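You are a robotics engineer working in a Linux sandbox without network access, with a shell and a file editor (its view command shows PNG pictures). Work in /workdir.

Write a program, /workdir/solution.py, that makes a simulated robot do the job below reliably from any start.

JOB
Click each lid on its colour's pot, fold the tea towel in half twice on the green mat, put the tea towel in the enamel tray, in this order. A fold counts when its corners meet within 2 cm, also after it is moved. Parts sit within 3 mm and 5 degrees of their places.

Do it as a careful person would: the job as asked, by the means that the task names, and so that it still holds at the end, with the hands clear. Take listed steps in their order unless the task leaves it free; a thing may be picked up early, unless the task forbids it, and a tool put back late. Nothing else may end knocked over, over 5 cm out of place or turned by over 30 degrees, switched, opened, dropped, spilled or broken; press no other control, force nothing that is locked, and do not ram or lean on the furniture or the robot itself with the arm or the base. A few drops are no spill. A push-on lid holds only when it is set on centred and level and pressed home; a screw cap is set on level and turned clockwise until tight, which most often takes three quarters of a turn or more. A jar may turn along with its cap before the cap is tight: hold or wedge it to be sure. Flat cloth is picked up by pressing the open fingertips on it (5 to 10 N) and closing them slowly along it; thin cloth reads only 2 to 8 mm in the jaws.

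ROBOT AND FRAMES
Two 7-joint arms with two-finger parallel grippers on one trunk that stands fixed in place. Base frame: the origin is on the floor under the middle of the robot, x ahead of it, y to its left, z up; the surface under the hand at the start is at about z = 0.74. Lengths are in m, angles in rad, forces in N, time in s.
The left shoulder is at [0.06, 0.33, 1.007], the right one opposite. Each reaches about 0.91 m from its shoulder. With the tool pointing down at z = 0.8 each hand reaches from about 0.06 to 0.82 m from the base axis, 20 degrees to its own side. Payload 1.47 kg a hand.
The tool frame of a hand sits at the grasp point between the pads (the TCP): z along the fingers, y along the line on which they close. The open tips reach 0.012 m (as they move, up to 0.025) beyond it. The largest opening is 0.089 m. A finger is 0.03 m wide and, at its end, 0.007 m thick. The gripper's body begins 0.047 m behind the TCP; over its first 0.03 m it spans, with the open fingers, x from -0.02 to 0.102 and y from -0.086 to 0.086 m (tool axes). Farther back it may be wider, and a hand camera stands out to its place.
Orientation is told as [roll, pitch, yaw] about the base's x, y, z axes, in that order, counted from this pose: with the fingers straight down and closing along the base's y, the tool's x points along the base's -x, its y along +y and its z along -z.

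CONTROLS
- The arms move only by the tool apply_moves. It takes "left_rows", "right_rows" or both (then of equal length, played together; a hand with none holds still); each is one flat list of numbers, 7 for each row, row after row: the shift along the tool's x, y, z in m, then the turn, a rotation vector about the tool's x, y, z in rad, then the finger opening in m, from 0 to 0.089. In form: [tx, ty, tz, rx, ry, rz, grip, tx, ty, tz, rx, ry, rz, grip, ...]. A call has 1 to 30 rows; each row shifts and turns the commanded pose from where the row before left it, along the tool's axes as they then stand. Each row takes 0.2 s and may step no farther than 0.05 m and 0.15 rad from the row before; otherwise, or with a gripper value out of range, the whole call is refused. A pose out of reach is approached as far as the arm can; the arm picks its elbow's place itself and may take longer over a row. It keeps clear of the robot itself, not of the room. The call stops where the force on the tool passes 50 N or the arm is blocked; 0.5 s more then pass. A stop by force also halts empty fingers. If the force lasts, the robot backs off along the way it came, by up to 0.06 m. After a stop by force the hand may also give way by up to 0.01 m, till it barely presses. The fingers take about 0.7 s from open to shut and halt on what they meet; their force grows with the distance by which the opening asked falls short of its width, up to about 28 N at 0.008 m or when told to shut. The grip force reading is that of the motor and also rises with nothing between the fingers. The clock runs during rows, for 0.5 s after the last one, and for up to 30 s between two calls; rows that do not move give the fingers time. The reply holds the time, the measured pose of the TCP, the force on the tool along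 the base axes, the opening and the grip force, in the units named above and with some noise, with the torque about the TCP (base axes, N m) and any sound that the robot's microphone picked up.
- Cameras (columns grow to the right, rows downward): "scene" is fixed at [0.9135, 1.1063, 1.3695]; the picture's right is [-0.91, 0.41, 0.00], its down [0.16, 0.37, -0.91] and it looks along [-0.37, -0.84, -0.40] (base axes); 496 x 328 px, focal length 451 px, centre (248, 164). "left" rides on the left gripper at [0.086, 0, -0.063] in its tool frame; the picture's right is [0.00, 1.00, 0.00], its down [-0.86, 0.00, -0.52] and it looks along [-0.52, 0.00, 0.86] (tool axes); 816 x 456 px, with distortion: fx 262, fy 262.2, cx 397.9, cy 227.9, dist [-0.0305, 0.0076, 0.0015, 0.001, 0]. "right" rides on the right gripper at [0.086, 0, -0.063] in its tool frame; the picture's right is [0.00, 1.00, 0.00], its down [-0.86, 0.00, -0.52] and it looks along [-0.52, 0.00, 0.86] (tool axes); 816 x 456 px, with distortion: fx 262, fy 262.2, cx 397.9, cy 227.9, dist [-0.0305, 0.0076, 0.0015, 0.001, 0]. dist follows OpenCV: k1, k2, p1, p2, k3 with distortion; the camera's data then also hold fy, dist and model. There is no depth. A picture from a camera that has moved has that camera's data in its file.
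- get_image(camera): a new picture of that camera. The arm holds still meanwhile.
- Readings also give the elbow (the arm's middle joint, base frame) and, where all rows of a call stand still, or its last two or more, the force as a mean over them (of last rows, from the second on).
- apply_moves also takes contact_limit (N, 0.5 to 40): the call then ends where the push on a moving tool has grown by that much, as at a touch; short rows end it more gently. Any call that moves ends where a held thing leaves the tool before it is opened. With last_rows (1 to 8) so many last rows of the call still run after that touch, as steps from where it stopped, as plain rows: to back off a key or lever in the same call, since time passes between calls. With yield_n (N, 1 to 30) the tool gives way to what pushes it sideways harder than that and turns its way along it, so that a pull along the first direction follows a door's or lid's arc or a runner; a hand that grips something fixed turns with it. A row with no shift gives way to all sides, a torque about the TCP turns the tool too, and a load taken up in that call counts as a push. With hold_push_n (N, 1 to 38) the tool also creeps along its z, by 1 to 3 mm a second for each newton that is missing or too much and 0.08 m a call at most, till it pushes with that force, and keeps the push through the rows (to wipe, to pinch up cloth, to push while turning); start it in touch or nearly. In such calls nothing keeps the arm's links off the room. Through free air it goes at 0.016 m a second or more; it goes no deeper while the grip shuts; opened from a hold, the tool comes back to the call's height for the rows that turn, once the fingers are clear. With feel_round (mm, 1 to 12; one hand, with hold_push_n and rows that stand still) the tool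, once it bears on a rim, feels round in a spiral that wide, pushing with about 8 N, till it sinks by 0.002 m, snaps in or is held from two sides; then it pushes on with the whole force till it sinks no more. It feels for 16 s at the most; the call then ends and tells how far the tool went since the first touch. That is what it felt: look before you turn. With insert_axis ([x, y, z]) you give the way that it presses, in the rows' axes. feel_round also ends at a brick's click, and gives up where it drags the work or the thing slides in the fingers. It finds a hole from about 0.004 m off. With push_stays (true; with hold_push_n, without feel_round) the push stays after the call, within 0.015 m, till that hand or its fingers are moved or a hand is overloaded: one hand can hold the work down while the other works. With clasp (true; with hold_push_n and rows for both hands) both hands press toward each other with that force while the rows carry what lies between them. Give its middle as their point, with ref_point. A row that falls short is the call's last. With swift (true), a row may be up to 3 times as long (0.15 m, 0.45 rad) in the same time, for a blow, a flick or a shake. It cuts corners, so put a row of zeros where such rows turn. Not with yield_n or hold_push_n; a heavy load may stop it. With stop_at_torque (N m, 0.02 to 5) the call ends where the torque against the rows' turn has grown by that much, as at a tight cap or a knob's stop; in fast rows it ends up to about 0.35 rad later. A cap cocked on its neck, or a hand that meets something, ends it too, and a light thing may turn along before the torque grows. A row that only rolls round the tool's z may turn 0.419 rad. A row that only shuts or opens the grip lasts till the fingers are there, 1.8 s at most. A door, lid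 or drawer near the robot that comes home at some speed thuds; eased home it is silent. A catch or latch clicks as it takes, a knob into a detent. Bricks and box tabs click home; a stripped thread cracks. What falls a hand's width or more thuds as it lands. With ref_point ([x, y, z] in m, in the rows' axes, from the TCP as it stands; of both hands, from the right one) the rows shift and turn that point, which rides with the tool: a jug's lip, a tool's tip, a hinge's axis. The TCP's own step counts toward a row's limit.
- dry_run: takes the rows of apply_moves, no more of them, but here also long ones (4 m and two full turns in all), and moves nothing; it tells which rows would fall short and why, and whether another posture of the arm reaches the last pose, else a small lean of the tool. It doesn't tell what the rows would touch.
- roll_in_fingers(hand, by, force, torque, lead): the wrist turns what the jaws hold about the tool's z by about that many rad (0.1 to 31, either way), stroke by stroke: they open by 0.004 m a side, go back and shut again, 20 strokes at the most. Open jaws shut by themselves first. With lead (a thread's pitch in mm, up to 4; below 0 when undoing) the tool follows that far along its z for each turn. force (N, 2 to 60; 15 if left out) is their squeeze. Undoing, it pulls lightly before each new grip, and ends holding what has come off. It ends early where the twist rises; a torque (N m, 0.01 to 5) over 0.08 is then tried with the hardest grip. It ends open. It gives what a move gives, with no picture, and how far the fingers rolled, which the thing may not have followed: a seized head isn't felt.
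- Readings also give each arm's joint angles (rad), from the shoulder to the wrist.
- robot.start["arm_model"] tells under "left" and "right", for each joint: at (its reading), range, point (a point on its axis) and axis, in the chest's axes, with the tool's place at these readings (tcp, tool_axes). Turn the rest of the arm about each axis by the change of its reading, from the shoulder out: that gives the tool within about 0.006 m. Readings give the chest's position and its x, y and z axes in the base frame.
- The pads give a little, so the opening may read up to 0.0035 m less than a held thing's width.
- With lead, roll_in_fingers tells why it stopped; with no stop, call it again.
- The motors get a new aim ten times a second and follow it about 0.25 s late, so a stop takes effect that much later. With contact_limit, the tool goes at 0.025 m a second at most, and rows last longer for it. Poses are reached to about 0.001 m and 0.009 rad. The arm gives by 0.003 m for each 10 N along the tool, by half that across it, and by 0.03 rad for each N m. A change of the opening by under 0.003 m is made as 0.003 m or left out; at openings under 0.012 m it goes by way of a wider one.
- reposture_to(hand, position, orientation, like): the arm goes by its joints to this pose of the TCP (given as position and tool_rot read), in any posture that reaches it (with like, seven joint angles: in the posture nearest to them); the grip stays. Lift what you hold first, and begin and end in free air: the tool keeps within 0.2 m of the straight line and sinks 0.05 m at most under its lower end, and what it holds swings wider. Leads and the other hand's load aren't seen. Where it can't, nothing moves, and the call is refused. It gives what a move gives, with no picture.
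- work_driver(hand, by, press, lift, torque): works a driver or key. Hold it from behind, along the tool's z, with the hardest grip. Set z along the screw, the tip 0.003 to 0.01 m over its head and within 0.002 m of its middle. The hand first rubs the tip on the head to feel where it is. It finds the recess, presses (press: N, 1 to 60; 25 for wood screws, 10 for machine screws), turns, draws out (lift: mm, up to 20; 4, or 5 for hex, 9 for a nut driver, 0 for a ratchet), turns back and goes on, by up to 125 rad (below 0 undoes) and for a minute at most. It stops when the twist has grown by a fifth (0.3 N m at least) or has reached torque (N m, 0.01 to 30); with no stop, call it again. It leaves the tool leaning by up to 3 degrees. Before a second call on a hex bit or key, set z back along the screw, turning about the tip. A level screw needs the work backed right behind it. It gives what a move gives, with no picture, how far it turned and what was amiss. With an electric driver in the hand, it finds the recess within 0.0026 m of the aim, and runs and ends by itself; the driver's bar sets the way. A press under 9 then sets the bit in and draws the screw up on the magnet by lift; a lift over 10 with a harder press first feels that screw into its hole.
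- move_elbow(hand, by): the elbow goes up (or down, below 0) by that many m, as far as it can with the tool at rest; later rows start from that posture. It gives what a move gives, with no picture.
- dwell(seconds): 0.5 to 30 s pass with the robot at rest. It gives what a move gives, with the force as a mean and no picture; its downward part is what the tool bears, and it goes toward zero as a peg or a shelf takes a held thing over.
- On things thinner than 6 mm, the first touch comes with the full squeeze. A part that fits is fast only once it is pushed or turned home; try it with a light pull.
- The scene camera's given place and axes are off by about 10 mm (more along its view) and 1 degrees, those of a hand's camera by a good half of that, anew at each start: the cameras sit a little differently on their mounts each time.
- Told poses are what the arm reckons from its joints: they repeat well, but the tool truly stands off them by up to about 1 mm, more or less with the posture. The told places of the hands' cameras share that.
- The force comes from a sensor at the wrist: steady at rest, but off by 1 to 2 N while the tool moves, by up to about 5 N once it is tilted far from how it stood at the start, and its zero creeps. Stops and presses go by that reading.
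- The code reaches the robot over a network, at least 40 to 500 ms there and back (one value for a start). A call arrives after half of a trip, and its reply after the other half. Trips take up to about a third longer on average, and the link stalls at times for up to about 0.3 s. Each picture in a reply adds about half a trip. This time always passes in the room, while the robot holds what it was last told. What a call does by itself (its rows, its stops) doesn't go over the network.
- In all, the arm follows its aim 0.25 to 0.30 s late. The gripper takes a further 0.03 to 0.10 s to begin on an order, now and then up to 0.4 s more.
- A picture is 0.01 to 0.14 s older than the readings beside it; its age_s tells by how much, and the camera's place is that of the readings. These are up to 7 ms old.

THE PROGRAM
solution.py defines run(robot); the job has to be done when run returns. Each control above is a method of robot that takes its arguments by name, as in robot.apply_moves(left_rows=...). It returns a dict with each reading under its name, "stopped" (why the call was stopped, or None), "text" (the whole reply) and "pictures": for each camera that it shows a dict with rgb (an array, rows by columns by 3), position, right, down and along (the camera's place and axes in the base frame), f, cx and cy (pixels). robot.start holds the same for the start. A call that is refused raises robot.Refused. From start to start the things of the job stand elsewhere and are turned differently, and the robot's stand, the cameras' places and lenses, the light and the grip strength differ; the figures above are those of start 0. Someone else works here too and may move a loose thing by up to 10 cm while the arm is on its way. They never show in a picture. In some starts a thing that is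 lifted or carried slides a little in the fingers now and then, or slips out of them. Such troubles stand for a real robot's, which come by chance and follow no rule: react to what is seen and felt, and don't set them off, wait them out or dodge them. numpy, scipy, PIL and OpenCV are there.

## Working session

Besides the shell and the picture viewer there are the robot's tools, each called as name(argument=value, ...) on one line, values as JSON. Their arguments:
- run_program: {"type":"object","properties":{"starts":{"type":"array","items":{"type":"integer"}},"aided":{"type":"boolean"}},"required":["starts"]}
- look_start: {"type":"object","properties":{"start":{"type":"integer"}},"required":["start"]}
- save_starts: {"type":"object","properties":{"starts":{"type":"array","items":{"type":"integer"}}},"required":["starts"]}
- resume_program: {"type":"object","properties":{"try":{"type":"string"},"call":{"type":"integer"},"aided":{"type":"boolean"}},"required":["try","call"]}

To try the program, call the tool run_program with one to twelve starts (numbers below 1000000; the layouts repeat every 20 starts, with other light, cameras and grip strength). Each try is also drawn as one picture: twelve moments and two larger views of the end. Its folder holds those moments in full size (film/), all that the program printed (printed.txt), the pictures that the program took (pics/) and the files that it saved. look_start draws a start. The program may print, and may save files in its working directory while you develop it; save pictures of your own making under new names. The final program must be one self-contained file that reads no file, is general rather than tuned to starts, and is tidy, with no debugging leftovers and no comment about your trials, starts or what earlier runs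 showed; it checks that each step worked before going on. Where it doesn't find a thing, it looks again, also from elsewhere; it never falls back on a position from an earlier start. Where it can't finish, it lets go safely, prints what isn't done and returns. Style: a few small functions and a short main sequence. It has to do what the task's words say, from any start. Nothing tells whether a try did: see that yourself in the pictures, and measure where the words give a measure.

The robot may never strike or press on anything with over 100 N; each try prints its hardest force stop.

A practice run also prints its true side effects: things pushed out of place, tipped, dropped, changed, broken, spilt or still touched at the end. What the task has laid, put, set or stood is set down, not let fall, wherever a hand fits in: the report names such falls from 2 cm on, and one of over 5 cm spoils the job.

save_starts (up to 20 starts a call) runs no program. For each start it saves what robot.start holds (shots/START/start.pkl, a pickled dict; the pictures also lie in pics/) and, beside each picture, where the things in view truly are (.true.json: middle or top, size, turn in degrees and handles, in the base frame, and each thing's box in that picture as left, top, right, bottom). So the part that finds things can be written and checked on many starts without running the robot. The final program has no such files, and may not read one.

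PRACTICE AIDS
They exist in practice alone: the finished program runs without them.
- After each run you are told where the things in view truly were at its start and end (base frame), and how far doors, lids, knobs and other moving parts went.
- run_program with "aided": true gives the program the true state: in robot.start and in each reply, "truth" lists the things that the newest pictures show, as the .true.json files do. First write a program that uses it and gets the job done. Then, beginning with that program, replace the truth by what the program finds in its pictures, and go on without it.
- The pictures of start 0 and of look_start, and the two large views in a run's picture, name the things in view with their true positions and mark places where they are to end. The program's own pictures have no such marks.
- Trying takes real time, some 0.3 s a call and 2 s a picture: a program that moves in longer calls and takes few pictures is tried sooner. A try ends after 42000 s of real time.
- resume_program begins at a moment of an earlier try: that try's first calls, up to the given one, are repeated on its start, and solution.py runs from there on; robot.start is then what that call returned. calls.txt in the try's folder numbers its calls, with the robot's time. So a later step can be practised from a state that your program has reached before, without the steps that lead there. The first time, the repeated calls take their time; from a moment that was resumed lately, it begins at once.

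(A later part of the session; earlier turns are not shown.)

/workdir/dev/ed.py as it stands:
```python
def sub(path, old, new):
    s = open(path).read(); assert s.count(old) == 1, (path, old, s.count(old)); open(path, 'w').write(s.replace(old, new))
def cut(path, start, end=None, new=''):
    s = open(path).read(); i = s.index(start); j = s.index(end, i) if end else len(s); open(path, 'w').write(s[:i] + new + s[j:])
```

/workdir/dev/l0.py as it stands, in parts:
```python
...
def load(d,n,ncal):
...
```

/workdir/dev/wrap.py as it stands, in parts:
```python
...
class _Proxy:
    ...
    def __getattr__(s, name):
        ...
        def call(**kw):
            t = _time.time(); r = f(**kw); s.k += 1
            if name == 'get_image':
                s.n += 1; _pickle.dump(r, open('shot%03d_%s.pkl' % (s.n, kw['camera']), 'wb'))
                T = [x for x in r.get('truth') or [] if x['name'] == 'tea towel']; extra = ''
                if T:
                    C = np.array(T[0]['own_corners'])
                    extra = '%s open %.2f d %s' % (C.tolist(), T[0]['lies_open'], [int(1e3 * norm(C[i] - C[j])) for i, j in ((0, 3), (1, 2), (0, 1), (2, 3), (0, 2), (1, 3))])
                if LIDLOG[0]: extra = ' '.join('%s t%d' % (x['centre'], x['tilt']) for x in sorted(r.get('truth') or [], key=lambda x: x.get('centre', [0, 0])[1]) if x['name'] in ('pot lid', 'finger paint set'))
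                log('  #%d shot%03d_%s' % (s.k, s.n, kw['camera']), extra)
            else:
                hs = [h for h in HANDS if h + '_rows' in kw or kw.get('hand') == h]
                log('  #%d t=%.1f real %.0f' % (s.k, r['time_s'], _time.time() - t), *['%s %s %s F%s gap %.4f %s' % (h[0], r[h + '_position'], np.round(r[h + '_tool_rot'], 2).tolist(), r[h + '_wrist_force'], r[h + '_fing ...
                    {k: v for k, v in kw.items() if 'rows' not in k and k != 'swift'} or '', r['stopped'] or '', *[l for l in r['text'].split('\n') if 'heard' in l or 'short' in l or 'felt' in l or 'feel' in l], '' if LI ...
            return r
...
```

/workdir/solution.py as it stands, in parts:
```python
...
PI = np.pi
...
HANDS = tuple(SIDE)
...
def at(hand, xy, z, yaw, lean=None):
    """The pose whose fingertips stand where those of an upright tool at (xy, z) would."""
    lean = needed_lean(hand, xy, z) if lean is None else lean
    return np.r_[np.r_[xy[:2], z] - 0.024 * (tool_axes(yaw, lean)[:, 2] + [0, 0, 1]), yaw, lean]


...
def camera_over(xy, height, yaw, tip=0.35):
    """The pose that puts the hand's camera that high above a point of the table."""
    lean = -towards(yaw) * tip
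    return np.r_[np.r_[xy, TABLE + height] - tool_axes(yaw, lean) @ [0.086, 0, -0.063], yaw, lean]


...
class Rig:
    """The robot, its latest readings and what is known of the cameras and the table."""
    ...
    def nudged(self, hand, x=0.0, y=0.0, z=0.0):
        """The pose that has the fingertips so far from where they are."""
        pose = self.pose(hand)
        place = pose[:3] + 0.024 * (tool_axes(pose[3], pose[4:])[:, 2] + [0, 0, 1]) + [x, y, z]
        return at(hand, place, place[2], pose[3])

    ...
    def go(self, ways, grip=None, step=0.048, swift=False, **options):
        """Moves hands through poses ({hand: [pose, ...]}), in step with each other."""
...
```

View /workdir/dev/v.png

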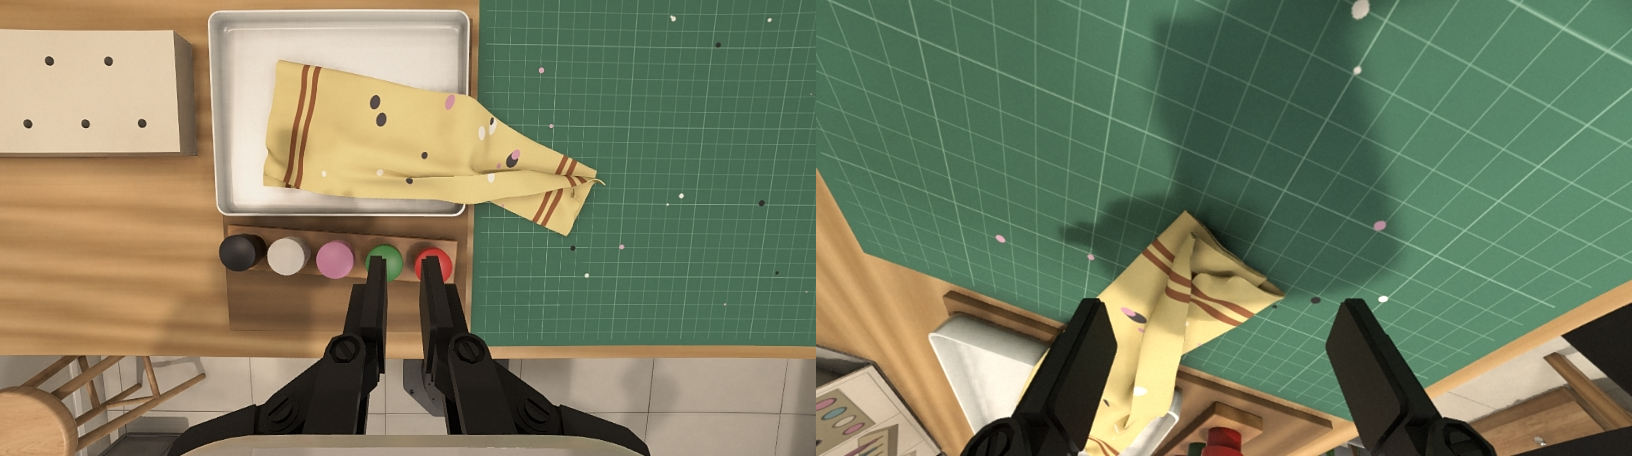

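```bash
cd /workdir; grep -c 'at its end' runs/08[3-9]_*/log.txt | grep -v ':0'; grep -ho 'row [0-9]*: [a-z][^;]*;' runs/08[3-9]_*/log.txt | sed 's/row [0-9]*: //' | sort | uniq -c; grep -n -m3 -B12 'at its end' runs/089_start254/log.txt | cut -c1-300 | head -40
cat > /tmp/q.py <<'E'
import pickle,glob,numpy as np
np.set_printoptions(precision=2,suppress=True,linewidth=200)
st=pickle.load(open('/workdir/shots/0/start.pkl','rb'))
for h in('left','right'):
    m=st['arm_model'][h]; print(h,m if not isinstance(m,dict) else {k:v for k,v in m.items()})
for d,h,lo in(('089_start254','right',214),('089_start244','left',28)):
    for f in sorted(glob.glob('/workdir/runs/%s/shot*.pkl'%d))[lo:lo+16]:
        r=pickle.load(open(f,'rb')); print(f[-17:],h,np.array(r[h+'_position']),np.array(r[h+'_tool_rot']),np.array(r[h+'_joint angles']),np.array(r[h+'_elbow']))
E
python3 /tmp/q.py
```

```text
runs/089_start244/log.txt:9
runs/089_start247/log.txt:1
runs/089_start254/log.txt:240
    250 joint 1 at its end (1 is at the shoulder);
      3 the arm is stretched;
      5 the arm would meet the other arm;
1678-> find_tray 
1679-< find_tray None
1680-  #1115 t=2448.9 real 2 l [0.6515, 0.2483, 0.986] [0.0, 0.45, -3.14] F[1.9, 0.4, 0.0] gap 0.0155 0.0   D[21, 38, 389, 416, 424, 382] Z[20, 17, 23, 36] C[[719,418,760],[708,29,757],[722,-6,763],[731,410,776]]
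1681-  #1116 shot222_left [[0.719, 0.418, 0.76], [0.708, 0.029, 0.757], [0.722, -0.006, 0.763], [0.731, 0.41, 0.776]] open 0.39 d [21, 38, 389, 416, 424, 382]
1682-> find_tray 
1683-< find_tray None
1684-! MISHAP lay_in_tray the tray is not in sight
1685-> spread 
1686-  #1117 t=2452.0 real 2 l [0.6505, 0.3288, 1.0206] [-0.0, 0.0, -3.14] F[1.8, 0.9, 0.4] gap 0.0886 0.1 r [0.6418, -0.1696, 1.1503] [0.0, 0.35, 3.14] F[0.3, -0.2, -0.4] gap 0.0889 0.1   D[21, 38, 389, 416, 424, 382] Z[20, 17, 23, 36] C[[719,418,760],[708,29,757],[722,-6,763],[731,410,776]]
1687-  #1118 shot223_right [[0.719, 0.418, 0.76], [0.708, 0.029, 0.757], [0.722, -0.006, 0.763], [0.731, 0.41, 0.776]] open 0.39 d [21, 38, 389, 416, 424, 382]
1688-> drag_out (1, [0.6593, 0.0258], [0.9151, 0.4032], 0.7987, 0.9392, [0.3925, 0.9198], 0.0000)
1689-> pinch_tips {right: (1, [0.6593, 0.0258], [0.9151, 0.4032], 0.7987, 0.9392, [0.3925, 0.9198], 0.0000)}, 1.1558
1690:  #1119 t=2455.2 real 2 r [0.6784, 0.008, 0.8764] [-0.13, 0.03, 2.15] F[0.0, -0.1, -0.6] gap 0.0446 0.0   right hand out of reach, approached as far as the arm can: row 4 (row 4: joint 1 at its end (1 is at the shoulder); short by 0.054 m and 0.175 rad) D[21, 38, 389, 416, 424, 382] Z[20, 17, 2
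1691:  #1120 t=2456.2 real 1 r [0.6792, 0.008, 0.8689] [-0.13, 0.03, 2.13] F[0.0, 0.0, -1.2] gap 0.0446 0.0   right hand out of reach, approached as far as the arm can: row 1 (row 1: joint 1 at its end (1 is at the shoulder); short by 0.009 m and 0.017 rad) D[21, 38, 389, 416, 424, 382] Z[20, 17, 23
1692:  #1121 t=2460.3 real 3 r [0.6864, 0.0089, 0.8203] [-0.12, 0.03, 2.13] F[0.0, 0.0, -0.7] gap 0.0000 21.0 {'hold_push_n': 7}  right hand out of reach, approached as far as the arm can: row 15 (row 15: joint 1 at its end (1 is at the shoulder); short by 0.0 m and 0.0 rad) D[21, 38, 389, 416, 424,
left {'at': [1.45578, -0.72763, -0.80093, 2.0923, -0.49934, 1.59959, -2.35777], 'range': [[-3.05433, 3.05433], [-2.02458, 2.05949], [-3.05433, 3.05433], [-0.05236, 3.15905], [-3.05433, 3.05433], [-1.65806, 3.10669], [-3.05433, 3.05433]], 'point': [[0.06, 0.33, 0.0], [0.06, 0.33, 0.0], [0.0376, 0.5236, 0.2188], [0.0782, 0.5008, 0.2431], [0.3455, 0.2868, 0.3212], [0.3455, 0.2868, 0.3212], [0.3994, 0.2332, 0.2242]], 'axis': [[0.0, 0.0, -1.0], [0.9934, 0.1148, 0.0], [0.0764, -0.6607, -0.7468], [0.6299, 0.6126, -0.4775], [-0.7082, 0.7054, -0.0293], [0.7057, 0.7085, 0.0012], [-0.0012, -0.0006, 1.0]], 'slides': [False, False, False, False, False, False, False], 'tcp': [0.3996, 0.2333, 0.0744], 'tool_axes': [[-1.0, -0.0004, -0.0012], [-0.0004, 1.0, 0.0006], [0.0012, 0.0006, -1.0]]}
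right {'at': [0.46984, -0.0377, 0.0918, 1.89735, 0.00262, 1.28037, -2.58187], 'range': [[-3.05433, 3.05433], [-2.02458, 2.05949], [-3.05433, 3.05433], [-0.05236, 3.15905], [-3.05433, 3.05433], [-1.65806, 3.10669], [-3.05433, 3.05433]], 'point': [[0.06, -0.33, 0.0], [0.06, -0.33, 0.0], [0.0502, -0.335, 0.2928], [0.0946, -0.307, 0.2948], [0.3912, -0.1205, 0.2714], [0.3912, -0.1205, 0.2714], [0.4557, -0.0801, 0.1745]], 'axis': [[0.0, 0.0, 1.0], [-0.4528, 0.8916, 0.0], [-0.0335, -0.017, 0.9993], [-0.5325, 0.8464, -0.0034], [0.8118, 0.5096, -0.285], [-0.5319, 0.8468, -0.0009], [0.0016, -0.0001, -1.0]], 'slides': [False, False, False, False, False, False, False], 'tcp': [0.4559, -0.0801, 0.0247], 'tool_axes': [[-1.0, -0.0011, -0.0016], [-0.0011, 1.0, -0.0001], [0.0016, -0.0001, -1.0]]}Traceback (most recent call last):
  File "/tmp/q.py", line 8, in <module>
    r=pickle.load(open(f,'rb')); print(f[-17:],h,np.array(r[h+'_position']),np.array(r[h+'_tool_rot']),np.array(r[h+'_joint angles']),np.array(r[h+'_elbow']))
                                                          ~^^^^^^^^^^^^^^^
KeyError: 'right_position'
```

```bash
cd /workdir; cat > /tmp/q.py <<'E'
import pickle,glob,numpy as np
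r=pickle.load(open('/workdir/runs/089_start254/shot230_right.pkl','rb')); print({k:(v if k in('text','stopped') else type(v)) for k,v in r.items()})
import json
for f in sorted(glob.glob('/workdir/shots/*/start.pkl'))[:24]:
    st=pickle.load(open(f,'rb')); print(f.split('/')[-2],np.round(st['left_joint angles'],2),np.round(st['right_joint angles'],2))
E
python3 /tmp/q.py; sed -n 255,300p runs/089_start244/log.txt | cut -c1-260; grep -n 'at its end' runs/089_start247/log.txt | cut -c1-400; grep -n 'stretched\|other arm' runs/08[3-9]_*/log.txt | cut -c1-360
```

```text
{'stopped': None, 'text': 'taken', 'taken': <class 'str'>, 'truth': <class 'list'>, 'pictures': <class 'dict'>}
0 [ 1.46 -0.73 -0.8   2.09 -0.5   1.6  -2.36] [ 0.47 -0.04  0.09  1.9   0.    1.28 -2.58]
1 [ 1.42 -0.76 -0.82  2.21 -0.53  1.52 -2.35] [ 0.66 -0.19  0.02  1.99  0.    1.34 -2.46]
10 [-0.75 -0.33  0.52  2.17  0.17  1.26  2.84] [ 0.09  0.12  0.42  1.77 -0.05  1.26 -2.63]
11 [-1.34 -0.21  0.96  1.87  0.17  1.39  2.72] [ 0.56  0.2   0.18  1.53 -0.03  1.42 -2.4 ]
12 [ 0.93 -0.52 -0.73  2.22 -0.35  1.34 -2.78] [ 0.61 -0.11 -0.1   1.96 -0.01  1.29 -2.62]
13 [-1.07 -0.37  0.87  2.15  0.29  1.24  2.81] [ 0.8  -0.26 -0.13  2.01 -0.03  1.39 -2.46]
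14 [ 1.35 -0.67 -0.74  2.06 -0.43  1.6  -2.43] [ 0.92 -0.29 -0.25  1.97 -0.07  1.46 -2.45]
15 [ 1.13 -0.67 -0.66  2.23 -0.39  1.48 -2.52] [ 0.76 -0.3  -0.12  2.05 -0.04  1.4  -2.49]
16 [-0.59 -0.23  0.27  2.1   0.06  1.27  2.79] [ 0.47  0.06  0.17  1.78 -0.01  1.31 -2.51]
17 [-0.6  -0.26 -0.32  2.21 -0.09  1.19  2.26] [ 0.17  0.12  0.38  1.72 -0.04  1.31 -2.57]
18 [-1.3  -0.42  0.8   1.96  0.3   1.49  2.56] [ 0.64  0.22  0.12  1.56 -0.03  1.36 -2.38]
19 [ 0.94 -0.52 -0.71  2.16 -0.34  1.4  -2.79] [ 0.45 -0.05  0.1   1.96  0.    1.23 -2.59]
2 [ 1.23 -0.42 -0.85  2.05 -0.32  1.38 -2.66] [ 1.41 -0.53 -0.8   2.04 -0.38  1.5  -2.43]
3 [ 1.44 -0.85 -0.96  2.1  -0.66  1.61 -2.48] [ 0.49 -0.02  0.08  1.96  0.    1.2  -2.57]
4 [ 1.17 -0.44 -0.89  2.17 -0.35  1.28 -2.7 ] [ 0.46 -0.08  0.07  1.94  0.    1.28 -2.62]
5 [ 1.58 -1.16 -0.9   2.13 -0.84  1.84 -2.33] [ 0.52  0.04  0.1   1.82 -0.    1.28 -2.52]
6 [-1.47 -0.26 -0.02  2.01 -0.    1.4   1.65] [ 0.46  0.13  0.24  1.6  -0.03  1.41 -2.44]
7 [ 1.35 -0.66 -0.76  2.13 -0.44  1.53 -2.42] [ 0.66 -0.2   0.02  2.01  0.    1.33 -2.46]
8 [-0.58 -0.28 -0.3   2.09 -0.08  1.32  2.3 ] [ 0.53 -0.09 -0.    2.01  0.    1.22 -2.62]
9 [ 0.48 -0.08  0.06  1.92  0.    1.3  -2.61] [ 1.4  -0.56 -0.85  2.21 -0.42  1.34 -2.42]
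> best_pair <(593, 2)>, ((206, [0.4582, -0.5138], [0.4288, 0.9034], 0.7556, 0.0258, [0.8765, 0.4814], 0.1835), (346, [0.6297, -0.3086], [-0.9986, -0.0529], 0.8626, 0.9379, [-0.7644, 0.6447], 0.7782), (466, [0.5539, -0.1149], [-0.9007, -0.4345], 0.4801, 0.0668,
< best_pair {left: (541, [0.4325, -0.0309], [0.1689, -0.9856], 0.7166, 0.8464, [-0.6411, -0.7674], 0.1117), right: (346, [0.6297, -0.3086], [-0.9986, -0.0529], 0.8626, 0.9379, [-0.7644, 0.6447], 0.7782)}
> pinch_tips {left: (541, [0.4325, -0.0309], [0.1689, -0.9856], 0.7166, 0.8464, [-0.6411, -0.7674], 0.1117), right: (346, [0.6297, -0.3086], [-0.9986, -0.0529], 0.8626, 0.9379, [-0.7644, 0.6447], 0.7782)}, -0.6176
  #174 t=313.9 real 2 l [0.4358, -0.0557, 0.8316] [0.0, 0.0, -2.98] F[0.2, 0.7, 0.1] gap 0.0445 0.0 r [0.6063, -0.3102, 0.829] [-0.0, 0.01, -1.52] F[0.4, 0.0, -0.5] gap 0.0445 0.1   D[146, 257, 406, 344, 212, 484] Z[13, 1, 4, 1] C[[552,-112,753],[474,-511,741]
  #175 t=315.6 real 3 l [0.4369, -0.0547, 0.7697] [0.0, 0.0, -2.97] F[0.2, 0.9, -0.1] gap 0.0445 0.0 r [0.6054, -0.3099, 0.77] [0.0, -0.0, -1.52] F[0.6, -0.1, -0.1] gap 0.0445 0.0   D[146, 257, 406, 344, 212, 484] Z[13, 1, 4, 1] C[[552,-112,753],[474,-511,741]
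  #176 t=321.5 real 32 l [0.4375, -0.0559, 0.7665] [0.0, 0.0, -2.97] F[0.1, -0.4, 6.1] gap 0.0023 28.2 r [0.6073, -0.3093, 0.7657] [0.01, -0.01, -1.52] F[0.0, 0.2, 7.4] gap 0.0020 27.7 {'hold_push_n': 7}  D[155, 244, 408, 312, 198, 458] Z[12, 1, 0, 0] C[[579,-
< pinch_tips True
> lay_out 0.2830, 0.0100, 1
  #177 t=325.2 real 26 l [0.4196, -0.0533, 1.1087] [-0.0, -0.01, 2.73] F[0.4, 0.6, 0.2] gap 0.0023 28.0 r [0.4207, -0.3481, 1.1077] [-0.0, -0.0, -2.11] F[-0.3, 0.1, -0.4] gap 0.0020 27.4   D[251, 264, 405, 305, 424, 442] Z[96, 83, 341, 338] C[[480,-9,836],[413
  #178 t=329.4 real 27 r [0.4202, -0.4127, 1.1076] [0.0, 0.01, -2.1] F[0.3, 1.9, -0.2] gap 0.0020 28.2 {'contact_limit': 2} stopped in row 16 (right hand): the force on the tool changed by as much as was asked; the commanded pose now lies on the row's line, as
  #179 t=333.6 real 30 l [0.6285, -0.0261, 0.7868] [0.0, 0.0, 2.72] F[0.3, -0.7, -0.1] gap 0.0023 28.0 r [0.653, -0.3768, 0.7741] [-0.0, -0.0, -2.11] F[0.3, 1.3, 0.4] gap 0.0020 28.3   left hand out of reach, approached as far as the arm can: row 16 (row 16: j
< lay_out False
  #180 t=336.1 real 13 l [0.6288, -0.0251, 0.7865] [0.0, 0.0, 2.72] F[0.7, 0.4, -0.1] gap 0.0276 0.1 r [0.6525, -0.3773, 0.7737] [0.0, -0.0, -2.12] F[0.2, -0.2, -0.3] gap 0.0279 0.1   D[186, 286, 426, 369, 480, 435] Z[1, 11, 20, 3] C[[427,34,741],[377,-389,751
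  #181 t=337.7 real 7 l [0.6292, -0.0238, 0.8065] [0.0, 0.0, 2.72] F[0.5, 0.8, 0.2] gap 0.0276 0.0 r [0.6515, -0.3768, 0.804] [-0.0, -0.0, -2.12] F[0.1, -0.1, -0.3] gap 0.0279 0.1   left hand out of reach, approached as far as the arm can: row 3 (row 3: joint 
  #182 t=339.4 real 5 l [0.63, -0.0225, 0.8237] [0.0, 0.0, 2.73] F[0.5, 0.8, 0.3] gap 0.0888 0.0 r [0.6514, -0.3777, 0.9004] [0.0, 0.0, -2.11] F[0.5, 0.3, -0.2] gap 0.0884 0.0   left hand out of reach, approached as far as the arm can: row 1 (row 1: joint 1 at
  #183 shot043_right [[0.427, 0.034, 0.741], [0.377, -0.389, 0.751], [0.681, -0.393, 0.741], [0.609, -0.026, 0.742]] open 0.81 d [191, 304, 426, 373, 496, 430]
> best_pair <(631, 2)>, ((59, [0.4581, -0.4616], [-0.5634, 0.8262], 0.2875, 0.0077, [0.478, 0.8784], 0.3090), (188, [0.679, -0.3925], [-0.8351, 0.5501], 0.7416, 0.7168, [-0.11, 0.9939], 0.4179), (267, [0.6606, -0.2378], [-0.8374, -0.5466], 0.2602, 0.0347, [-0.
< best_pair None
> drag_out (188, [0.679, -0.3925], [-0.8351, 0.5501], 0.7416, 0.7168, [-0.11, 0.9939], 0.4179)
> pinch_tips {right: (188, [0.679, -0.3925], [-0.8351, 0.5501], 0.7416, 0.7168, [-0.11, 0.9939], 0.4179)}, -0.9883
  #184 t=341.7 real 1 r [0.659, -0.3791, 0.83] [0.0, 0.0, -2.15] F[0.2, 0.5, -0.3] gap 0.0449 0.0   D[191, 304, 426, 373, 496, 430] Z[1, 11, 1, 2] C[[427,34,741],[377,-389,751],[681,-393,741],[609,-26,742]]
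  #185 t=343.4 real 2 r [0.6587, -0.3788, 0.7692] [0.0, 0.0, -2.15] F[0.5, 0.3, -0.1] gap 0.0449 0.1   D[191, 304, 426, 373, 496, 430] Z[1, 11, 1, 2] C[[427,34,741],[377,-389,751],[681,-393,741],[609,-26,742]]
  #186 t=349.1 real 26 r [0.661, -0.3793, 0.7654] [0.0, 0.0, -2.15] F[-1.2, 0.2, 7.9] gap 0.0023 27.6 {'hold_push_n': 7}  D[200, 273, 426, 348, 471, 427] Z[1, 12, 0, 8] C[[422,23,741],[393,-402,752],[665,-381,740],[614,-36,748]]
< pinch_tips True
  #187 t=353.2 real 24 r [0.5022, 0.0043, 1.3031] [-0.26, 0.32, 3.1] F[1.2, 0.9, -0.8] gap 0.0023 28.4   D[168, 264, 238, 352, 478, 110] Z[68, 292, 538, 194] C[[537,96,808],[454,89,1032],[510,9,1278],[440,41,934]]
  #188 t=357.3 real 28 r [0.4717, -0.4906, 0.7741] [0.0, 0.0, 3.14] F[0.7, 0.7, -0.4] gap 0.0023 28.3   D[227, 259, 241, 270, 482, 130] Z[1, 10, 7, 1] C[[471,-11,741],[403,-243,750],[472,-493,747],[533,-230,741]]
  #189 t=359.1 real 9 r [0.4721, -0.4905, 0.7743] [-0.0, 0.0, 3.14] F[0.6, 0.5, 0.1] gap 0.0283 0.1   D[227, 258, 241, 267, 480, 130] Z[1, 10, 1, 1] C[[471,-11,741],[403,-243,750],[474,-491,741],[533,-230,741]]
  #190 t=360.6 real 6 r [0.4716, -0.4899, 0.8044] [0.0, 0.0, 3.14] F[0.3, 0.5, -0.1] gap 0.0283 0.1   D[227, 261, 241, 273, 485, 130] Z[1, 10, 1, 1] C[[471,-11,741],[403,-243,750],[469,-496,741],[533,-230,741]]
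< drag_out None
  #191 t=362.3 real 1 l [0.63, -0.021, 0.8366] [0.0, 0.0, 2.73] F[0.4, 0.4, 0.0] gap 0.0888 0.1 r [0.4724, -0.4905, 0.8999] [-0.0, -0.0, 3.14] F[0.4, 0.1, -0.2] gap 0.0888 0.0   left hand out of reach, approached as far as the arm can: row 1 (row 1: joint 1 at
  #192 shot044_right [[0.471, -0.011, 0.741], [0.403, -0.243, 0.75], [0.469, -0.496, 0.741], [0.533, -0.23, 0.741]] open 0.48 d [227, 261, 241, 273, 485, 130]
> best_pair <(518, 2)>, ((106, [0.4477, -0.5071], [0.5084, 0.8611], 0.3290, 0.2829, [0.9991, 0.0422], 0.9797), (130, [0.4937, -0.5058], [-0.4901, 0.8717], 0.1843, 0.0330, [0.6212, 0.7837], 0.1076), (297, [0.5693, -0.1932], [-0.942, -0.3355], 0.3037, 0.0053, [-
< best_pair {left: (390, [0.4272, -0.076], [0.3342, -0.9425], 1.0000, 0.0079, [0.7712, -0.6366], 0.8421), right: (106, [0.4477, -0.5071], [0.5084, 0.8611], 0.3290, 0.2829, [0.9991, 0.0422], 0.9797)}
> pinch_tips {left: (390, [0.4272, -0.076], [0.3342, -0.9425], 1.0000, 0.0079, [0.7712, -0.6366], 0.8421), right: (106, [0.4477, -0.5071], [0.5084, 0.8611], 0.3290, 0.2829, [0.9991, 0.0422], 0.9797)}, -0.0473
  #193 t=365.2 real 2 l [0.437, -0.0988, 0.8294] [0.0, 0.0, -2.79] F[0.1, 0.6, -0.1] gap 0.0452 0.1 r [0.4605, -0.4856, 0.8302] [0.0, 0.0, 2.61] F[0.6, 0.5, 0.0] gap 0.0452 0.1   D[227, 261, 241, 273, 485, 130] Z[1, 10, 1, 1] C[[471,-11,741],[403,-243,750],[46
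  #194 t=367.8 real 8 l [0.4345, -0.0988, 0.7708] [0.0, 0.0, -2.8] F[0.7, 0.3, 0.2] gap 0.0452 0.0 r [0.4592, -0.4867, 0.7697] [-0.0, -0.0, 2.61] F[0.5, 0.2, -0.6] gap 0.0452 0.1   D[226, 261, 240, 273, 484, 130] Z[1, 10, 1, 1] C[[470,-12,741],[403,-243,750],[
  #195 t=378.6 real 90 l [0.4342, -0.1008, 0.7676] [0.01, 0.0, -2.8] F[0.7, -0.3, 7.0] gap 0.0072 5.6 r [0.4616, -0.4871, 0.7662] [0.0, 0.0, 2.61] F[0.0, 0.8, 7.3] gap 0.0048 3.4 {'hold_push_n': 7}  D[223, 250, 232, 268, 468, 134] Z[1, 9, 7, 1] C[[450,-24,741]
< pinch_tips True
> lay_out 0.2830, 0.0100, 1
  #196 t=381.3 real 23 l [0.4211, -0.0145, 1.1082] [-0.01, 0.0, -2.87] F[0.8, -0.1, -0.8] gap 0.0060 3.3 r [0.4187, -0.3879, 1.1092] [0.0, -0.0, 2.54] F[0.5, 0.3, -0.6] gap 0.0032 28.0   D[288, 229, 371, 377, 448, 191] Z[336, 161, 351, 106] C[[434,55,1076],[38
  #197 t=384.2 real 24 r [0.4198, -0.4265, 1.1095] [-0.0, 0.0, 2.54] F[-0.1, 2.3, -0.5] gap 0.0032 28.5 {'contact_limit': 2} stopped in row 10 (right hand): the force on the tool changed by as much as was asked; the commanded pose now lies on the row's line, a
  #198 t=388.5 real 37 l [0.6527, -0.0016, 0.7764] [0.0, -0.0, -2.88] F[-0.7, -0.3, 3.6] gap 0.0064 3.5 r [0.6523, -0.4005, 0.7742] [0.0, 0.0, 2.55] F[0.0, 1.1, 0.3] gap 0.0032 27.9   D[271, 245, 378, 332, 473, 127] Z[13, 15, 16, 1] C[[681,67,753],[472,-248,75
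  #199 t=390.2 real 13 l [0.653, 0.0004, 0.7739] [-0.0, 0.0, -2.87] F[0.6, 0.4, 0.3] gap 0.0283 0.1 r [0.6521, -0.4009, 0.7746] [-0.0, -0.0, 2.54] F[0.2, -0.2, 0.0] gap 0.0279 0.0   D[278, 264, 385, 347, 483, 127] Z[6, 15, 1, 1] C[[692,70,746],[472,-247,755],[
  #200 t=391.3 real 7 l [0.6577, 0.0005, 0.7794] [0.0, 0.0, -2.87] F[0.6, 0.2, 0.1] gap 0.0283 0.0 r [0.6595, -0.4014, 0.7844] [0.0, -0.0, 2.54] F[0.5, 0.0, -0.8] gap 0.0279 0.0   left hand out of reach, approached as far as the arm can: row 1 (row 1: joint 1 
< lay_out True
  #201 t=392.9 real 6 l [0.658, 0.0019, 0.8084] [0.0, -0.0, -2.88] F[0.3, 0.2, 0.3] gap 0.0888 0.0 r [0.6602, -0.4007, 0.8424] [-0.0, 0.0, 2.54] F[0.0, 0.3, -0.6] gap 0.0888 0.2   left hand out of reach, approached as far as the arm can: row 1 (row 1: joint 1 
490:  #330 t=588.1 real 7 r [0.5183, -0.0833, 0.7773] [0.7, 0.0, -3.14] F[-0.1, 0.7, -0.1] gap 0.0136 0.2   right hand out of reach, approached as far as the arm can: row 3 (row 3: joint 1 at its end (1 is at the shoulder); short by 0.004 m and 0.0 rad) D[8, 8, 7, 5, 6, 9] Z[1, 8, 3, 3] C[[583,-108,741],[583,-109,748],[587,-104,743],[591,-108,743]]
runs/084_start183/log.txt:34:  #32 t=360.1 real 5 l [0.6792, 0.1585, 1.0671] [-0.02, 0.0, -2.51] F[0.3, 0.3, 0.1] gap 0.0041 27.5   left hand out of reach, approached as far as the arm can: row 1 (row 1: the arm is stretched; short by 0.003 m and 0.07 rad) D[8, 3, 6, 5, 8, 7] Z[314, 319, 322, 321] C[[678,157,1054],[674,157,1059],[676,157,1062],[681,160,1061]
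runs/084_start183/log.txt:37:  #35 t=361.8 real 6 l [0.6792, 0.1584, 1.0661] [-0.02, 0.0, -2.51] F[0.3, -0.1, 0.2] gap 0.0041 27.8   left hand out of reach, approached as far as the arm can: row 1 (row 1: the arm is stretched; short by 0.014 m and 0.087 rad) D[7, 3, 6, 5, 8, 7] Z[313, 318, 321, 320] C[[678,157,1053],[674,156,1058],[676,157,1061],[681,159,106
runs/089_start244/log.txt:1266:  #844 t=1933.4 real 2 l [0.4549, -0.1139, 0.844] [-0.0, -0.0, 2.45] F[-0.5, 1.0, 0.7] gap 0.0449 0.1 r [0.4748, -0.4993, 0.8309] [-0.0, 0.0, -3.03] F[0.1, 0.8, -0.8] gap 0.0449 0.0   left hand out of reach, approached as far as the arm can: row 4 (row 4: the arm would meet the other arm; short by 0.042 m and 0.07 rad) D[249, 1
runs/089_start244/log.txt:1267:  #845 t=1935.7 real 1 l [0.4552, -0.1164, 0.8411] [-0.0, -0.0, 2.45] F[-0.9, 0.8, 0.8] gap 0.0449 0.0 r [0.474, -0.5009, 0.8204] [-0.0, 0.0, -3.03] F[-0.1, 0.7, -0.9] gap 0.0449 0.1   left hand out of reach, approached as far as the arm can: row 1 (row 1: the arm would meet the other arm; short by 0.011 m and 0.0 rad) D[249, 1
runs/089_start244/log.txt:1269:  #847 t=1946.8 real 5 l [0.4554, -0.1381, 0.796] [0.0, -0.0, 2.42] F[-0.1, -0.1, 0.3] gap 0.0449 0.0   left hand out of reach, approached as far as the arm can: row 1 (row 1: the arm would meet the other arm; short by 0.036 m and 0.035 rad) D[254, 100, 346, 109, 335, 180] Z[7, 5, 25, 1] C[[447,-506,747],[373,-168,745],[471,-17
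runs/089_start244/log.txt:1285:  #857 t=1980.7 real 2 l [0.4192, -0.0446, 0.8701] [-0.0, 0.0, -2.14] F[-1.1, 0.6, 0.3] gap 0.0452 0.1 r [0.6521, -0.4194, 0.8306] [0.0, 0.0, -2.92] F[-0.3, -0.3, -0.9] gap 0.0449 0.1   left hand out of reach, approached as far as the arm can: row 4 (row 4: the arm would meet the other arm; short by 0.094 m and 0.262 rad) D[205
runs/089_start244/log.txt:1286:  #858 t=1984.0 real 2 l [0.4215, -0.0764, 0.8319] [0.0, 0.0, -2.04] F[-1.0, 0.7, 0.6] gap 0.0452 0.1 r [0.6516, -0.4172, 0.8056] [0.0, 0.0, -2.92] F[0.2, 0.1, -0.7] gap 0.0449 0.0   left hand out of reach, approached as far as the arm can: row 4 (row 4: the arm would meet the other arm; short by 0.008 m and 0.017 rad) D[205, 2
runs/089_start254/log.txt:1652:  #1096 t=2402.5 real 1 r [0.6619, -0.5545, 0.8468] [0.75, -0.0, -0.0] F[-0.2, 0.1, -1.1] gap 0.0749 0.2   right hand out of reach, approached as far as the arm can: row 1 (row 1: the arm is stretched; short by 0.024 m and 0.0 rad) D[23, 24, 32, 10, 30, 17] Z[21, 1, -9, -1] C[[681,-536,761],[661,-520,741],[675,-538,731],[673,-5
```

```bash
cd /workdir; cat dev/boot.py; cat dev/nolid.py; cp solution.py /tmp/keep_solution.py
python3 - <<'E'
import sys; sys.path.insert(0,'/workdir/dev')
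from ed import *
sub('/workdir/dev/wrap.py',"""{k: v for k, v in kw.items() if 'rows' not in k and k != 'swift'} or '',""","""'Q%s' % str([np.round(r[h + '_joint angles'], 1).tolist()[:3] for h in HANDS]).replace(' ', ''), {k: v for k, v in kw.items() if 'rows' not in k and k != 'swift'} or '',""")
E
cat > /tmp/t.py <<'E'
def run(robot):
    rig = Rig(robot); rig.mat = np.array([0.5, -0.22])
    def show(tag):
        for h in HANDS: print(tag, h, rig.last[h + '_position'], rig.last[h + '_tool_rot'], rig.last[h + '_joint angles'], rig.last[h + '_elbow'], rig.last['time_s'], rig.last['stopped'])
    show('start')
    print(rig.go({'left': [rig.nudged('left', z=0.08)]})); show('up')
    for by in (-0.05,):
        rig.last = robot.move_elbow(hand='left', by=by); show('elbow'); print(rig.last['text'])
    print(rig.go({'left': [rig.nudged('left', x=-0.12, z=0.1)]})); show('back')
    aims = {'left': at('left', rig.mat + [-0.1, 0.5], 1.02, PI), 'right': camera_over([0.46, -0.22], 0.5, -PI)}
    print(rig.go({h: [aims[h]] for h in HANDS}, swift=True)); show('look')
    for hand in HANDS:
        for q in ([0.5, 0, 0], [2.8, 0.3, -2.3], [0, 0, 0]):
            try:
                like = [*q, 1.9, 0, 1.3, rig.last[hand + '_joint angles'][6]]
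                rig.last = robot.reposture_to(hand=hand, position=rig.last[hand + '_position'], orientation=rig.last[hand + '_tool_rot'], like=like)
                show('re %s %s' % (hand, q)); print(rig.last['text'][:300])
            except robot.Refused as e: print('refused', hand, q, e)
E
cat src/[0-7]_*.py /tmp/t.py > solution.py; echo "open('/workdir/dev/ed.py').close()" >> solution.py; sed -n 178,184p runs/089_start244/calls.txt
```

```text
import re as _re, os as _os
def boot(robot, rundir):
    L = open('/workdir/runs/%s/log.txt' % rundir).read(); x = np.array(_re.findall(r'\nmat \[([^\]]*)\]', L)[-1].split(), float)
    rig = Rig(robot); rig.mount = {'left': x[:6], 'right': x[6:12]}; rig.mat = x[12:14]
    m = _re.findall(r"\ncast .*?\[(.*?)\].*?\[(.*?)\]", L)
    rig.cast = dict(zip(HANDS, [np.array(c.split(','), float) for c in m[-1]])) if m else {'left': np.array([0.04, -0.02]), 'right': np.array([0.0, 0.0])}
    for h in HANDS: rig.grip[h] = 0 if rig.gap(h) < 0.013 else rig.gap(h)
    return rig
import os as _os2
START = int(_os2.getcwd().split('start')[-1])
def click_lids(rig): pass
178 329.4 s apply_moves
179 333.6 s apply_moves
180 336.1 s apply_moves
181 337.7 s apply_moves
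182 339.4 s apply_moves
183 339.7 s get_image
184 341.7 s apply_moves
```

resume_program(try="089_start244", call=183, aided=true)

```text
start 244: the program ran to its end; ended at 366 s after 10 calls; force stops 0; side effects: none; picture: runs/090_start244/film.png
truly, at the start (base frame, m): pot lid middle [0.307, 0.209, 0.757], turned -90.0 degrees; pot lid middle [0.276, 0.415, 0.755], turned 94.0 degrees; pot lid middle [0.308, 0.125, 0.757], turned -91.0 degrees; pot lid middle [0.307, 0.27, 0.757], turned -90.0 degrees; pot lid middle [0.268, 0.331, 0.755], turned 110.0 degrees; tea towel middle [0.384, -0.417, 0.762], its own corners [[0.388, -0.371, 0.741], [0.472, -0.528, 0.745], [0.419, -0.448, 0.804], [0.272, -0.313, 0.741]], 28% lying open; green mat top [0.5, -0.22, 0.74], turned 90.0 degrees; enamel tray top [0.55, 0.27, 0.753], turned -90.0 degrees; finger paint set middle [0.385, 0.27, 0.769], turned -90.0 degrees; finger paint board middle [0.475, 0.27, 0.744], turned -90.0 degrees; enamel tray middle [0.55, 0.27, 0.761], turned -90.0 degrees; drying rack middle [0.58, 0.615, 0.754], turned -90.0 degrees
truly, at the end (base frame, m): pot lid middle [0.39, 0.385, 0.788], turned -90.0 degrees; pot lid middle [0.39, 0.329, 0.788], turned 115.0 degrees; pot lid middle [0.389, 0.273, 0.788], turned -91.0 degrees; pot lid middle [0.389, 0.217, 0.788], turned -11.0 degrees; pot lid middle [0.388, 0.161, 0.788], turned -166.0 degrees; tea towel middle [0.533, -0.195, 0.744], its own corners [[0.427, 0.034, 0.741], [0.377, -0.389, 0.751], [0.681, -0.393, 0.741], [0.609, -0.026, 0.742]], 81% lying open; green mat top [0.5, -0.22, 0.74], turned 90.0 degrees; enamel tray top [0.55, 0.27, 0.753], turned -90.0 degrees; finger paint set middle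 [0.389, 0.273, 0.769], turned -90.0 degrees; finger paint board middle [0.475, 0.27, 0.744], turned -90.0 degrees; enamel tray middle [0.55, 0.27, 0.761], turned -90.0 degrees

re left [0, 0, 0] left [0.4, 0.2799, 1.0213] [0.002, -0.005, -3.136] [0.072, -0.456, 0.061, 2.318, 0.031, 1.283, 0.122] [-0.0219, 0.333, 1.2931] 355.9 None
re left [0, 0, 0] right [0.4004, -0.2206, 1.1511] [-0.002, 0.349, -3.141] [0.25, -0.649, 0.093, 2.192, -0.058, 1.265, 0.339] [-0.0729, -0.3589, 1.2718] 355.9 None
time_s: 355.9
left_position: [0.4, 0.2799, 1.0213]
left_tool_rot: [0.002, -0.005, -3.136]
left_wrist_force: [0.7, 0.5, 0.0]
left_ft_torque: [-0.09, 0.08, -0.01]
left_finger_gap: 0.0888
left_gripper_force: 0.1
left_joint angles: [0.072, -0.456, 0.061, 2.318, 0.031, 1.283, 0.122]
left_elbow: [-0.0219,
re right [0.5, 0, 0] left [0.4003, 0.2798, 1.0214] [0.002, -0.005, -3.136] [0.072, -0.454, 0.059, 2.316, 0.031, 1.283, 0.122] [-0.0209, 0.3331, 1.2931] 357.2 None
re right [0.5, 0, 0] right [0.4006, -0.2212, 1.1511] [-0.002, 0.349, 3.142] [0.377, -0.646, 0.007, 2.19, -0.129, 1.272, 0.401] [-0.065, -0.3791, 1.2729] 357.2 None
time_s: 357.2
left_position: [0.4003, 0.2798, 1.0214]
left_tool_rot: [0.002, -0.005, -3.136]
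left_wrist_force: [0.5, 0.5, 0.0]
left_ft_torque: [-0.1, 0.07, -0.02]
left_finger_gap: 0.0888
left_gripper_force: 0.0
left_joint angles: [0.072, -0.454, 0.059, 2.316, 0.031, 1.283, 0.122]
left_elbow: [-0.020
re right [2.8, 0.3, -2.3] left [0.4006, 0.2804, 1.0213] [0.002, -0.005, -3.136] [0.072, -0.452, 0.059, 2.316, 0.03, 1.283, 0.122] [-0.0209, 0.3331, 1.2931] 361.6 None
re right [2.8, 0.3, -2.3] right [0.4007, -0.2214, 1.1517] [0.0, 0.352, 3.138] [2.726, 0.782, -2.66, 2.178, 0.342, 1.326, -0.019] [-0.089, -0.238, 1.248] 361.6 None
time_s: 361.6
left_position: [0.4006, 0.2804, 1.0213]
left_tool_rot: [0.002, -0.005, -3.136]
left_wrist_force: [0.7, 0.8, 0.2]
left_ft_torque: [-0.15, 0.08, 0.0]
left_finger_gap: 0.0888
left_gripper_force: 0.1
left_joint angles: [0.072, -0.452, 0.059, 2.316, 0.03, 1.283, 0.122]
left_elbow: [-0.0209,
re right [0, 0, 0] left [0.4005, 0.2803, 1.0215] [0.002, -0.005, -3.136] [0.072, -0.454, 0.059, 2.316, 0.03, 1.285, 0.122] [-0.0209, 0.3331, 1.2931] 366.3 None
re right [0, 0, 0] right [0.401, -0.2215, 1.1517] [0.003, 0.353, 3.136] [0.375, -0.646, 0.012, 2.189, -0.134, 1.274, 0.41] [-0.065, -0.379, 1.273] 366.3 None
time_s: 366.3
left_position: [0.4005, 0.2803, 1.0215]
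left_tool_rot: [0.002, -0.005, -3.136]
left_wrist_force: [0.5, 0.8, -0.2]
left_ft_torque: [-0.14, 0.06, -0.01]
left_finger_gap: 0.0888
left_gripper_force: 0.0
left_joint angles: [0.072, -0.454, 0.059, 2.316, 0.03, 1.285, 0.122]
left_elbow: [-0.02
```

```bash
cd /workdir; grep -E '^(start|up|elbow|back|look|re |True|False|refused)' runs/090_start244/printed.txt | cut -c1-230; grep -A3 '^elbow right' runs/090_start244/printed.txt | head; grep -v '^\(left\|right\|time_s\|re \)' runs/090_start244/printed.txt | cut -c1-300 | head -30
```

```text
start left [0.6299, -0.0223, 0.8241] [0.002, 0.003, 2.73] [3.06, -1.421, -1.609, 1.126, -1.419, 1.597, 0.634] [0.3531, 0.301, 1.0493] 339.7 None
start right [0.6513, -0.3776, 0.9004] [0.003, 0.002, -2.113] [0.079, 0.476, -0.195, 1.606, 0.103, 1.066, -1.173] [0.24, -0.3258, 1.2441] 339.7 None
False
up left [0.6301, -0.0211, 0.8348] [0.002, 0.002, 2.73] [3.061, -1.405, -1.6, 1.121, -1.408, 1.613, 0.63] [0.353, 0.301, 1.054] 341.1 None
up right [0.6513, -0.3776, 0.9004] [0.002, 0.002, -2.113] [0.079, 0.476, -0.195, 1.606, 0.103, 1.066, -1.173] [0.24, -0.3258, 1.2441] 341.1 None
elbow left [0.6301, -0.0213, 0.8348] [0.004, 0.003, 2.73] [3.06, -1.426, -1.571, 1.121, -1.44, 1.63, 0.632] [0.3528, 0.3009, 1.0501] 342.4 None
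elbow right [0.6513, -0.3776, 0.9004] [0.002, 0.002, -2.113] [0.079, 0.476, -0.195, 1.606, 0.103, 1.066, -1.173] [0.24, -0.3258, 1.2441] 342.4 None
True
back left [0.5093, -0.0218, 0.9353] [0.002, 0.003, 2.73] [2.855, -1.293, -1.377, 1.571, -1.29, 1.752, 0.927] [0.3421, 0.36, 1.097] 344.2 None
back right [0.6513, -0.3776, 0.9004] [0.002, 0.002, -2.113] [0.079, 0.476, -0.195, 1.606, 0.103, 1.066, -1.173] [0.24, -0.3258, 1.2441] 344.2 None
True
look left [0.3997, 0.2795, 1.0217] [-0.002, 0.0, -3.135] [1.904, -1.431, -0.867, 2.201, -0.997, 2.023, 1.157] [0.1909, 0.5869, 1.0811] 346.2 None
look right [0.4001, -0.2207, 1.1512] [0.0, 0.352, -3.14] [0.25, -0.653, 0.093, 2.194, -0.059, 1.264, 0.339] [-0.0727, -0.359, 1.2721] 346.2 None
re left [0.5, 0, 0] left [0.4002, 0.2797, 1.0219] [-0.004, -0.004, -3.138] [1.021, -0.621, -0.684, 2.3, -0.387, 1.368, 0.522] [0.0163, 0.4641, 1.2692] 348.3 None
re left [0.5, 0, 0] right [0.4006, -0.2204, 1.1514] [-0.002, 0.349, -3.141] [0.25, -0.648, 0.093, 2.19, -0.058, 1.267, 0.339] [-0.0721, -0.3588, 1.272] 348.3 None
re left [2.8, 0.3, -2.3] left [0.4003, 0.2801, 1.0218] [-0.002, -0.005, -3.136] [2.686, 0.524, -2.651, 2.307, 0.243, 1.318, -0.082] [-0.025, 0.2609, 1.2839] 351.6 None
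re left [2.8, 0.3, -2.3] right [0.4004, -0.2206, 1.1511] [-0.002, 0.349, -3.141] [0.25, -0.649, 0.093, 2.192, -0.058, 1.265, 0.339] [-0.0729, -0.3589, 1.2718] 351.6 None
re left [0, 0, 0] left [0.4, 0.2799, 1.0213] [0.002, -0.005, -3.136] [0.072, -0.456, 0.061, 2.318, 0.031, 1.283, 0.122] [-0.0219, 0.333, 1.2931] 355.9 None
re left [0, 0, 0] right [0.4004, -0.2206, 1.1511] [-0.002, 0.349, -3.141] [0.25, -0.649, 0.093, 2.192, -0.058, 1.265, 0.339] [-0.0729, -0.3589, 1.2718] 355.9 None
re right [0.5, 0, 0] left [0.4003, 0.2798, 1.0214] [0.002, -0.005, -3.136] [0.072, -0.454, 0.059, 2.316, 0.031, 1.283, 0.122] [-0.0209, 0.3331, 1.2931] 357.2 None
re right [0.5, 0, 0] right [0.4006, -0.2212, 1.1511] [-0.002, 0.349, 3.142] [0.377, -0.646, 0.007, 2.19, -0.129, 1.272, 0.401] [-0.065, -0.3791, 1.2729] 357.2 None
re right [2.8, 0.3, -2.3] left [0.4006, 0.2804, 1.0213] [0.002, -0.005, -3.136] [0.072, -0.452, 0.059, 2.316, 0.03, 1.283, 0.122] [-0.0209, 0.3331, 1.2931] 361.6 None
re right [2.8, 0.3, -2.3] right [0.4007, -0.2214, 1.1517] [0.0, 0.352, 3.138] [2.726, 0.782, -2.66, 2.178, 0.342, 1.326, -0.019] [-0.089, -0.238, 1.248] 361.6 None
re right [0, 0, 0] left [0.4005, 0.2803, 1.0215] [0.002, -0.005, -3.136] [0.072, -0.454, 0.059, 2.316, 0.03, 1.285, 0.122] [-0.0209, 0.3331, 1.2931] 366.3 None
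re right [0, 0, 0] right [0.401, -0.2215, 1.1517] [0.003, 0.353, 3.136] [0.375, -0.646, 0.012, 2.189, -0.134, 1.274, 0.41] [-0.065, -0.379, 1.273] 366.3 None
elbow right [0.6513, -0.3776, 0.9004] [0.002, 0.002, -2.113] [0.079, 0.476, -0.195, 1.606, 0.103, 1.066, -1.173] [0.24, -0.3258, 1.2441] 342.4 None
time_s: 342.4
left_position: [0.6301, -0.0213, 0.8348]
left_tool_rot: [0.004, 0.003, 2.73]
start left [0.6299, -0.0223, 0.8241] [0.002, 0.003, 2.73] [3.06, -1.421, -1.609, 1.126, -1.419, 1.597, 0.634] [0.3531, 0.301, 1.0493] 339.7 None
start right [0.6513, -0.3776, 0.9004] [0.003, 0.002, -2.113] [0.079, 0.476, -0.195, 1.606, 0.103, 1.066, -1.173] [0.24, -0.3258, 1.2441] 339.7 None
False
up left [0.6301, -0.0211, 0.8348] [0.002, 0.002, 2.73] [3.061, -1.405, -1.6, 1.121, -1.408, 1.613, 0.63] [0.353, 0.301, 1.054] 341.1 None
up right [0.6513, -0.3776, 0.9004] [0.002, 0.002, -2.113] [0.079, 0.476, -0.195, 1.606, 0.103, 1.066, -1.173] [0.24, -0.3258, 1.2441] 341.1 None
elbow left [0.6301, -0.0213, 0.8348] [0.004, 0.003, 2.73] [3.06, -1.426, -1.571, 1.121, -1.44, 1.63, 0.632] [0.3528, 0.3009, 1.0501] 342.4 None
elbow right [0.6513, -0.3776, 0.9004] [0.002, 0.002, -2.113] [0.079, 0.476, -0.195, 1.606, 0.103, 1.066, -1.173] [0.24, -0.3258, 1.2441] 342.4 None
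chest position: [0.0, -0.0001, 1.0071]
chest axes: [[1.0, 0.0, 0.0], [0.0, 1.0, 0.0], [0.0, 0.0, 1.0]]
True
back left [0.5093, -0.0218, 0.9353] [0.002, 0.003, 2.73] [2.855, -1.293, -1.377, 1.571, -1.29, 1.752, 0.927] [0.3421, 0.36, 1.097] 344.2 None
back right [0.6513, -0.3776, 0.9004] [0.002, 0.002, -2.113] [0.079, 0.476, -0.195, 1.606, 0.103, 1.066, -1.173] [0.24, -0.3258, 1.2441] 344.2 None
True
look left [0.3997, 0.2795, 1.0217] [-0.002, 0.0, -3.135] [1.904, -1.431, -0.867, 2.201, -0.997, 2.023, 1.157] [0.1909, 0.5869, 1.0811] 346.2 None
look right [0.4001, -0.2207, 1.1512] [0.0, 0.352, -3.14] [0.25, -0.653, 0.093, 2.194, -0.059, 1.264, 0.339] [-0.0727, -0.359, 1.2721] 346.2 None
```

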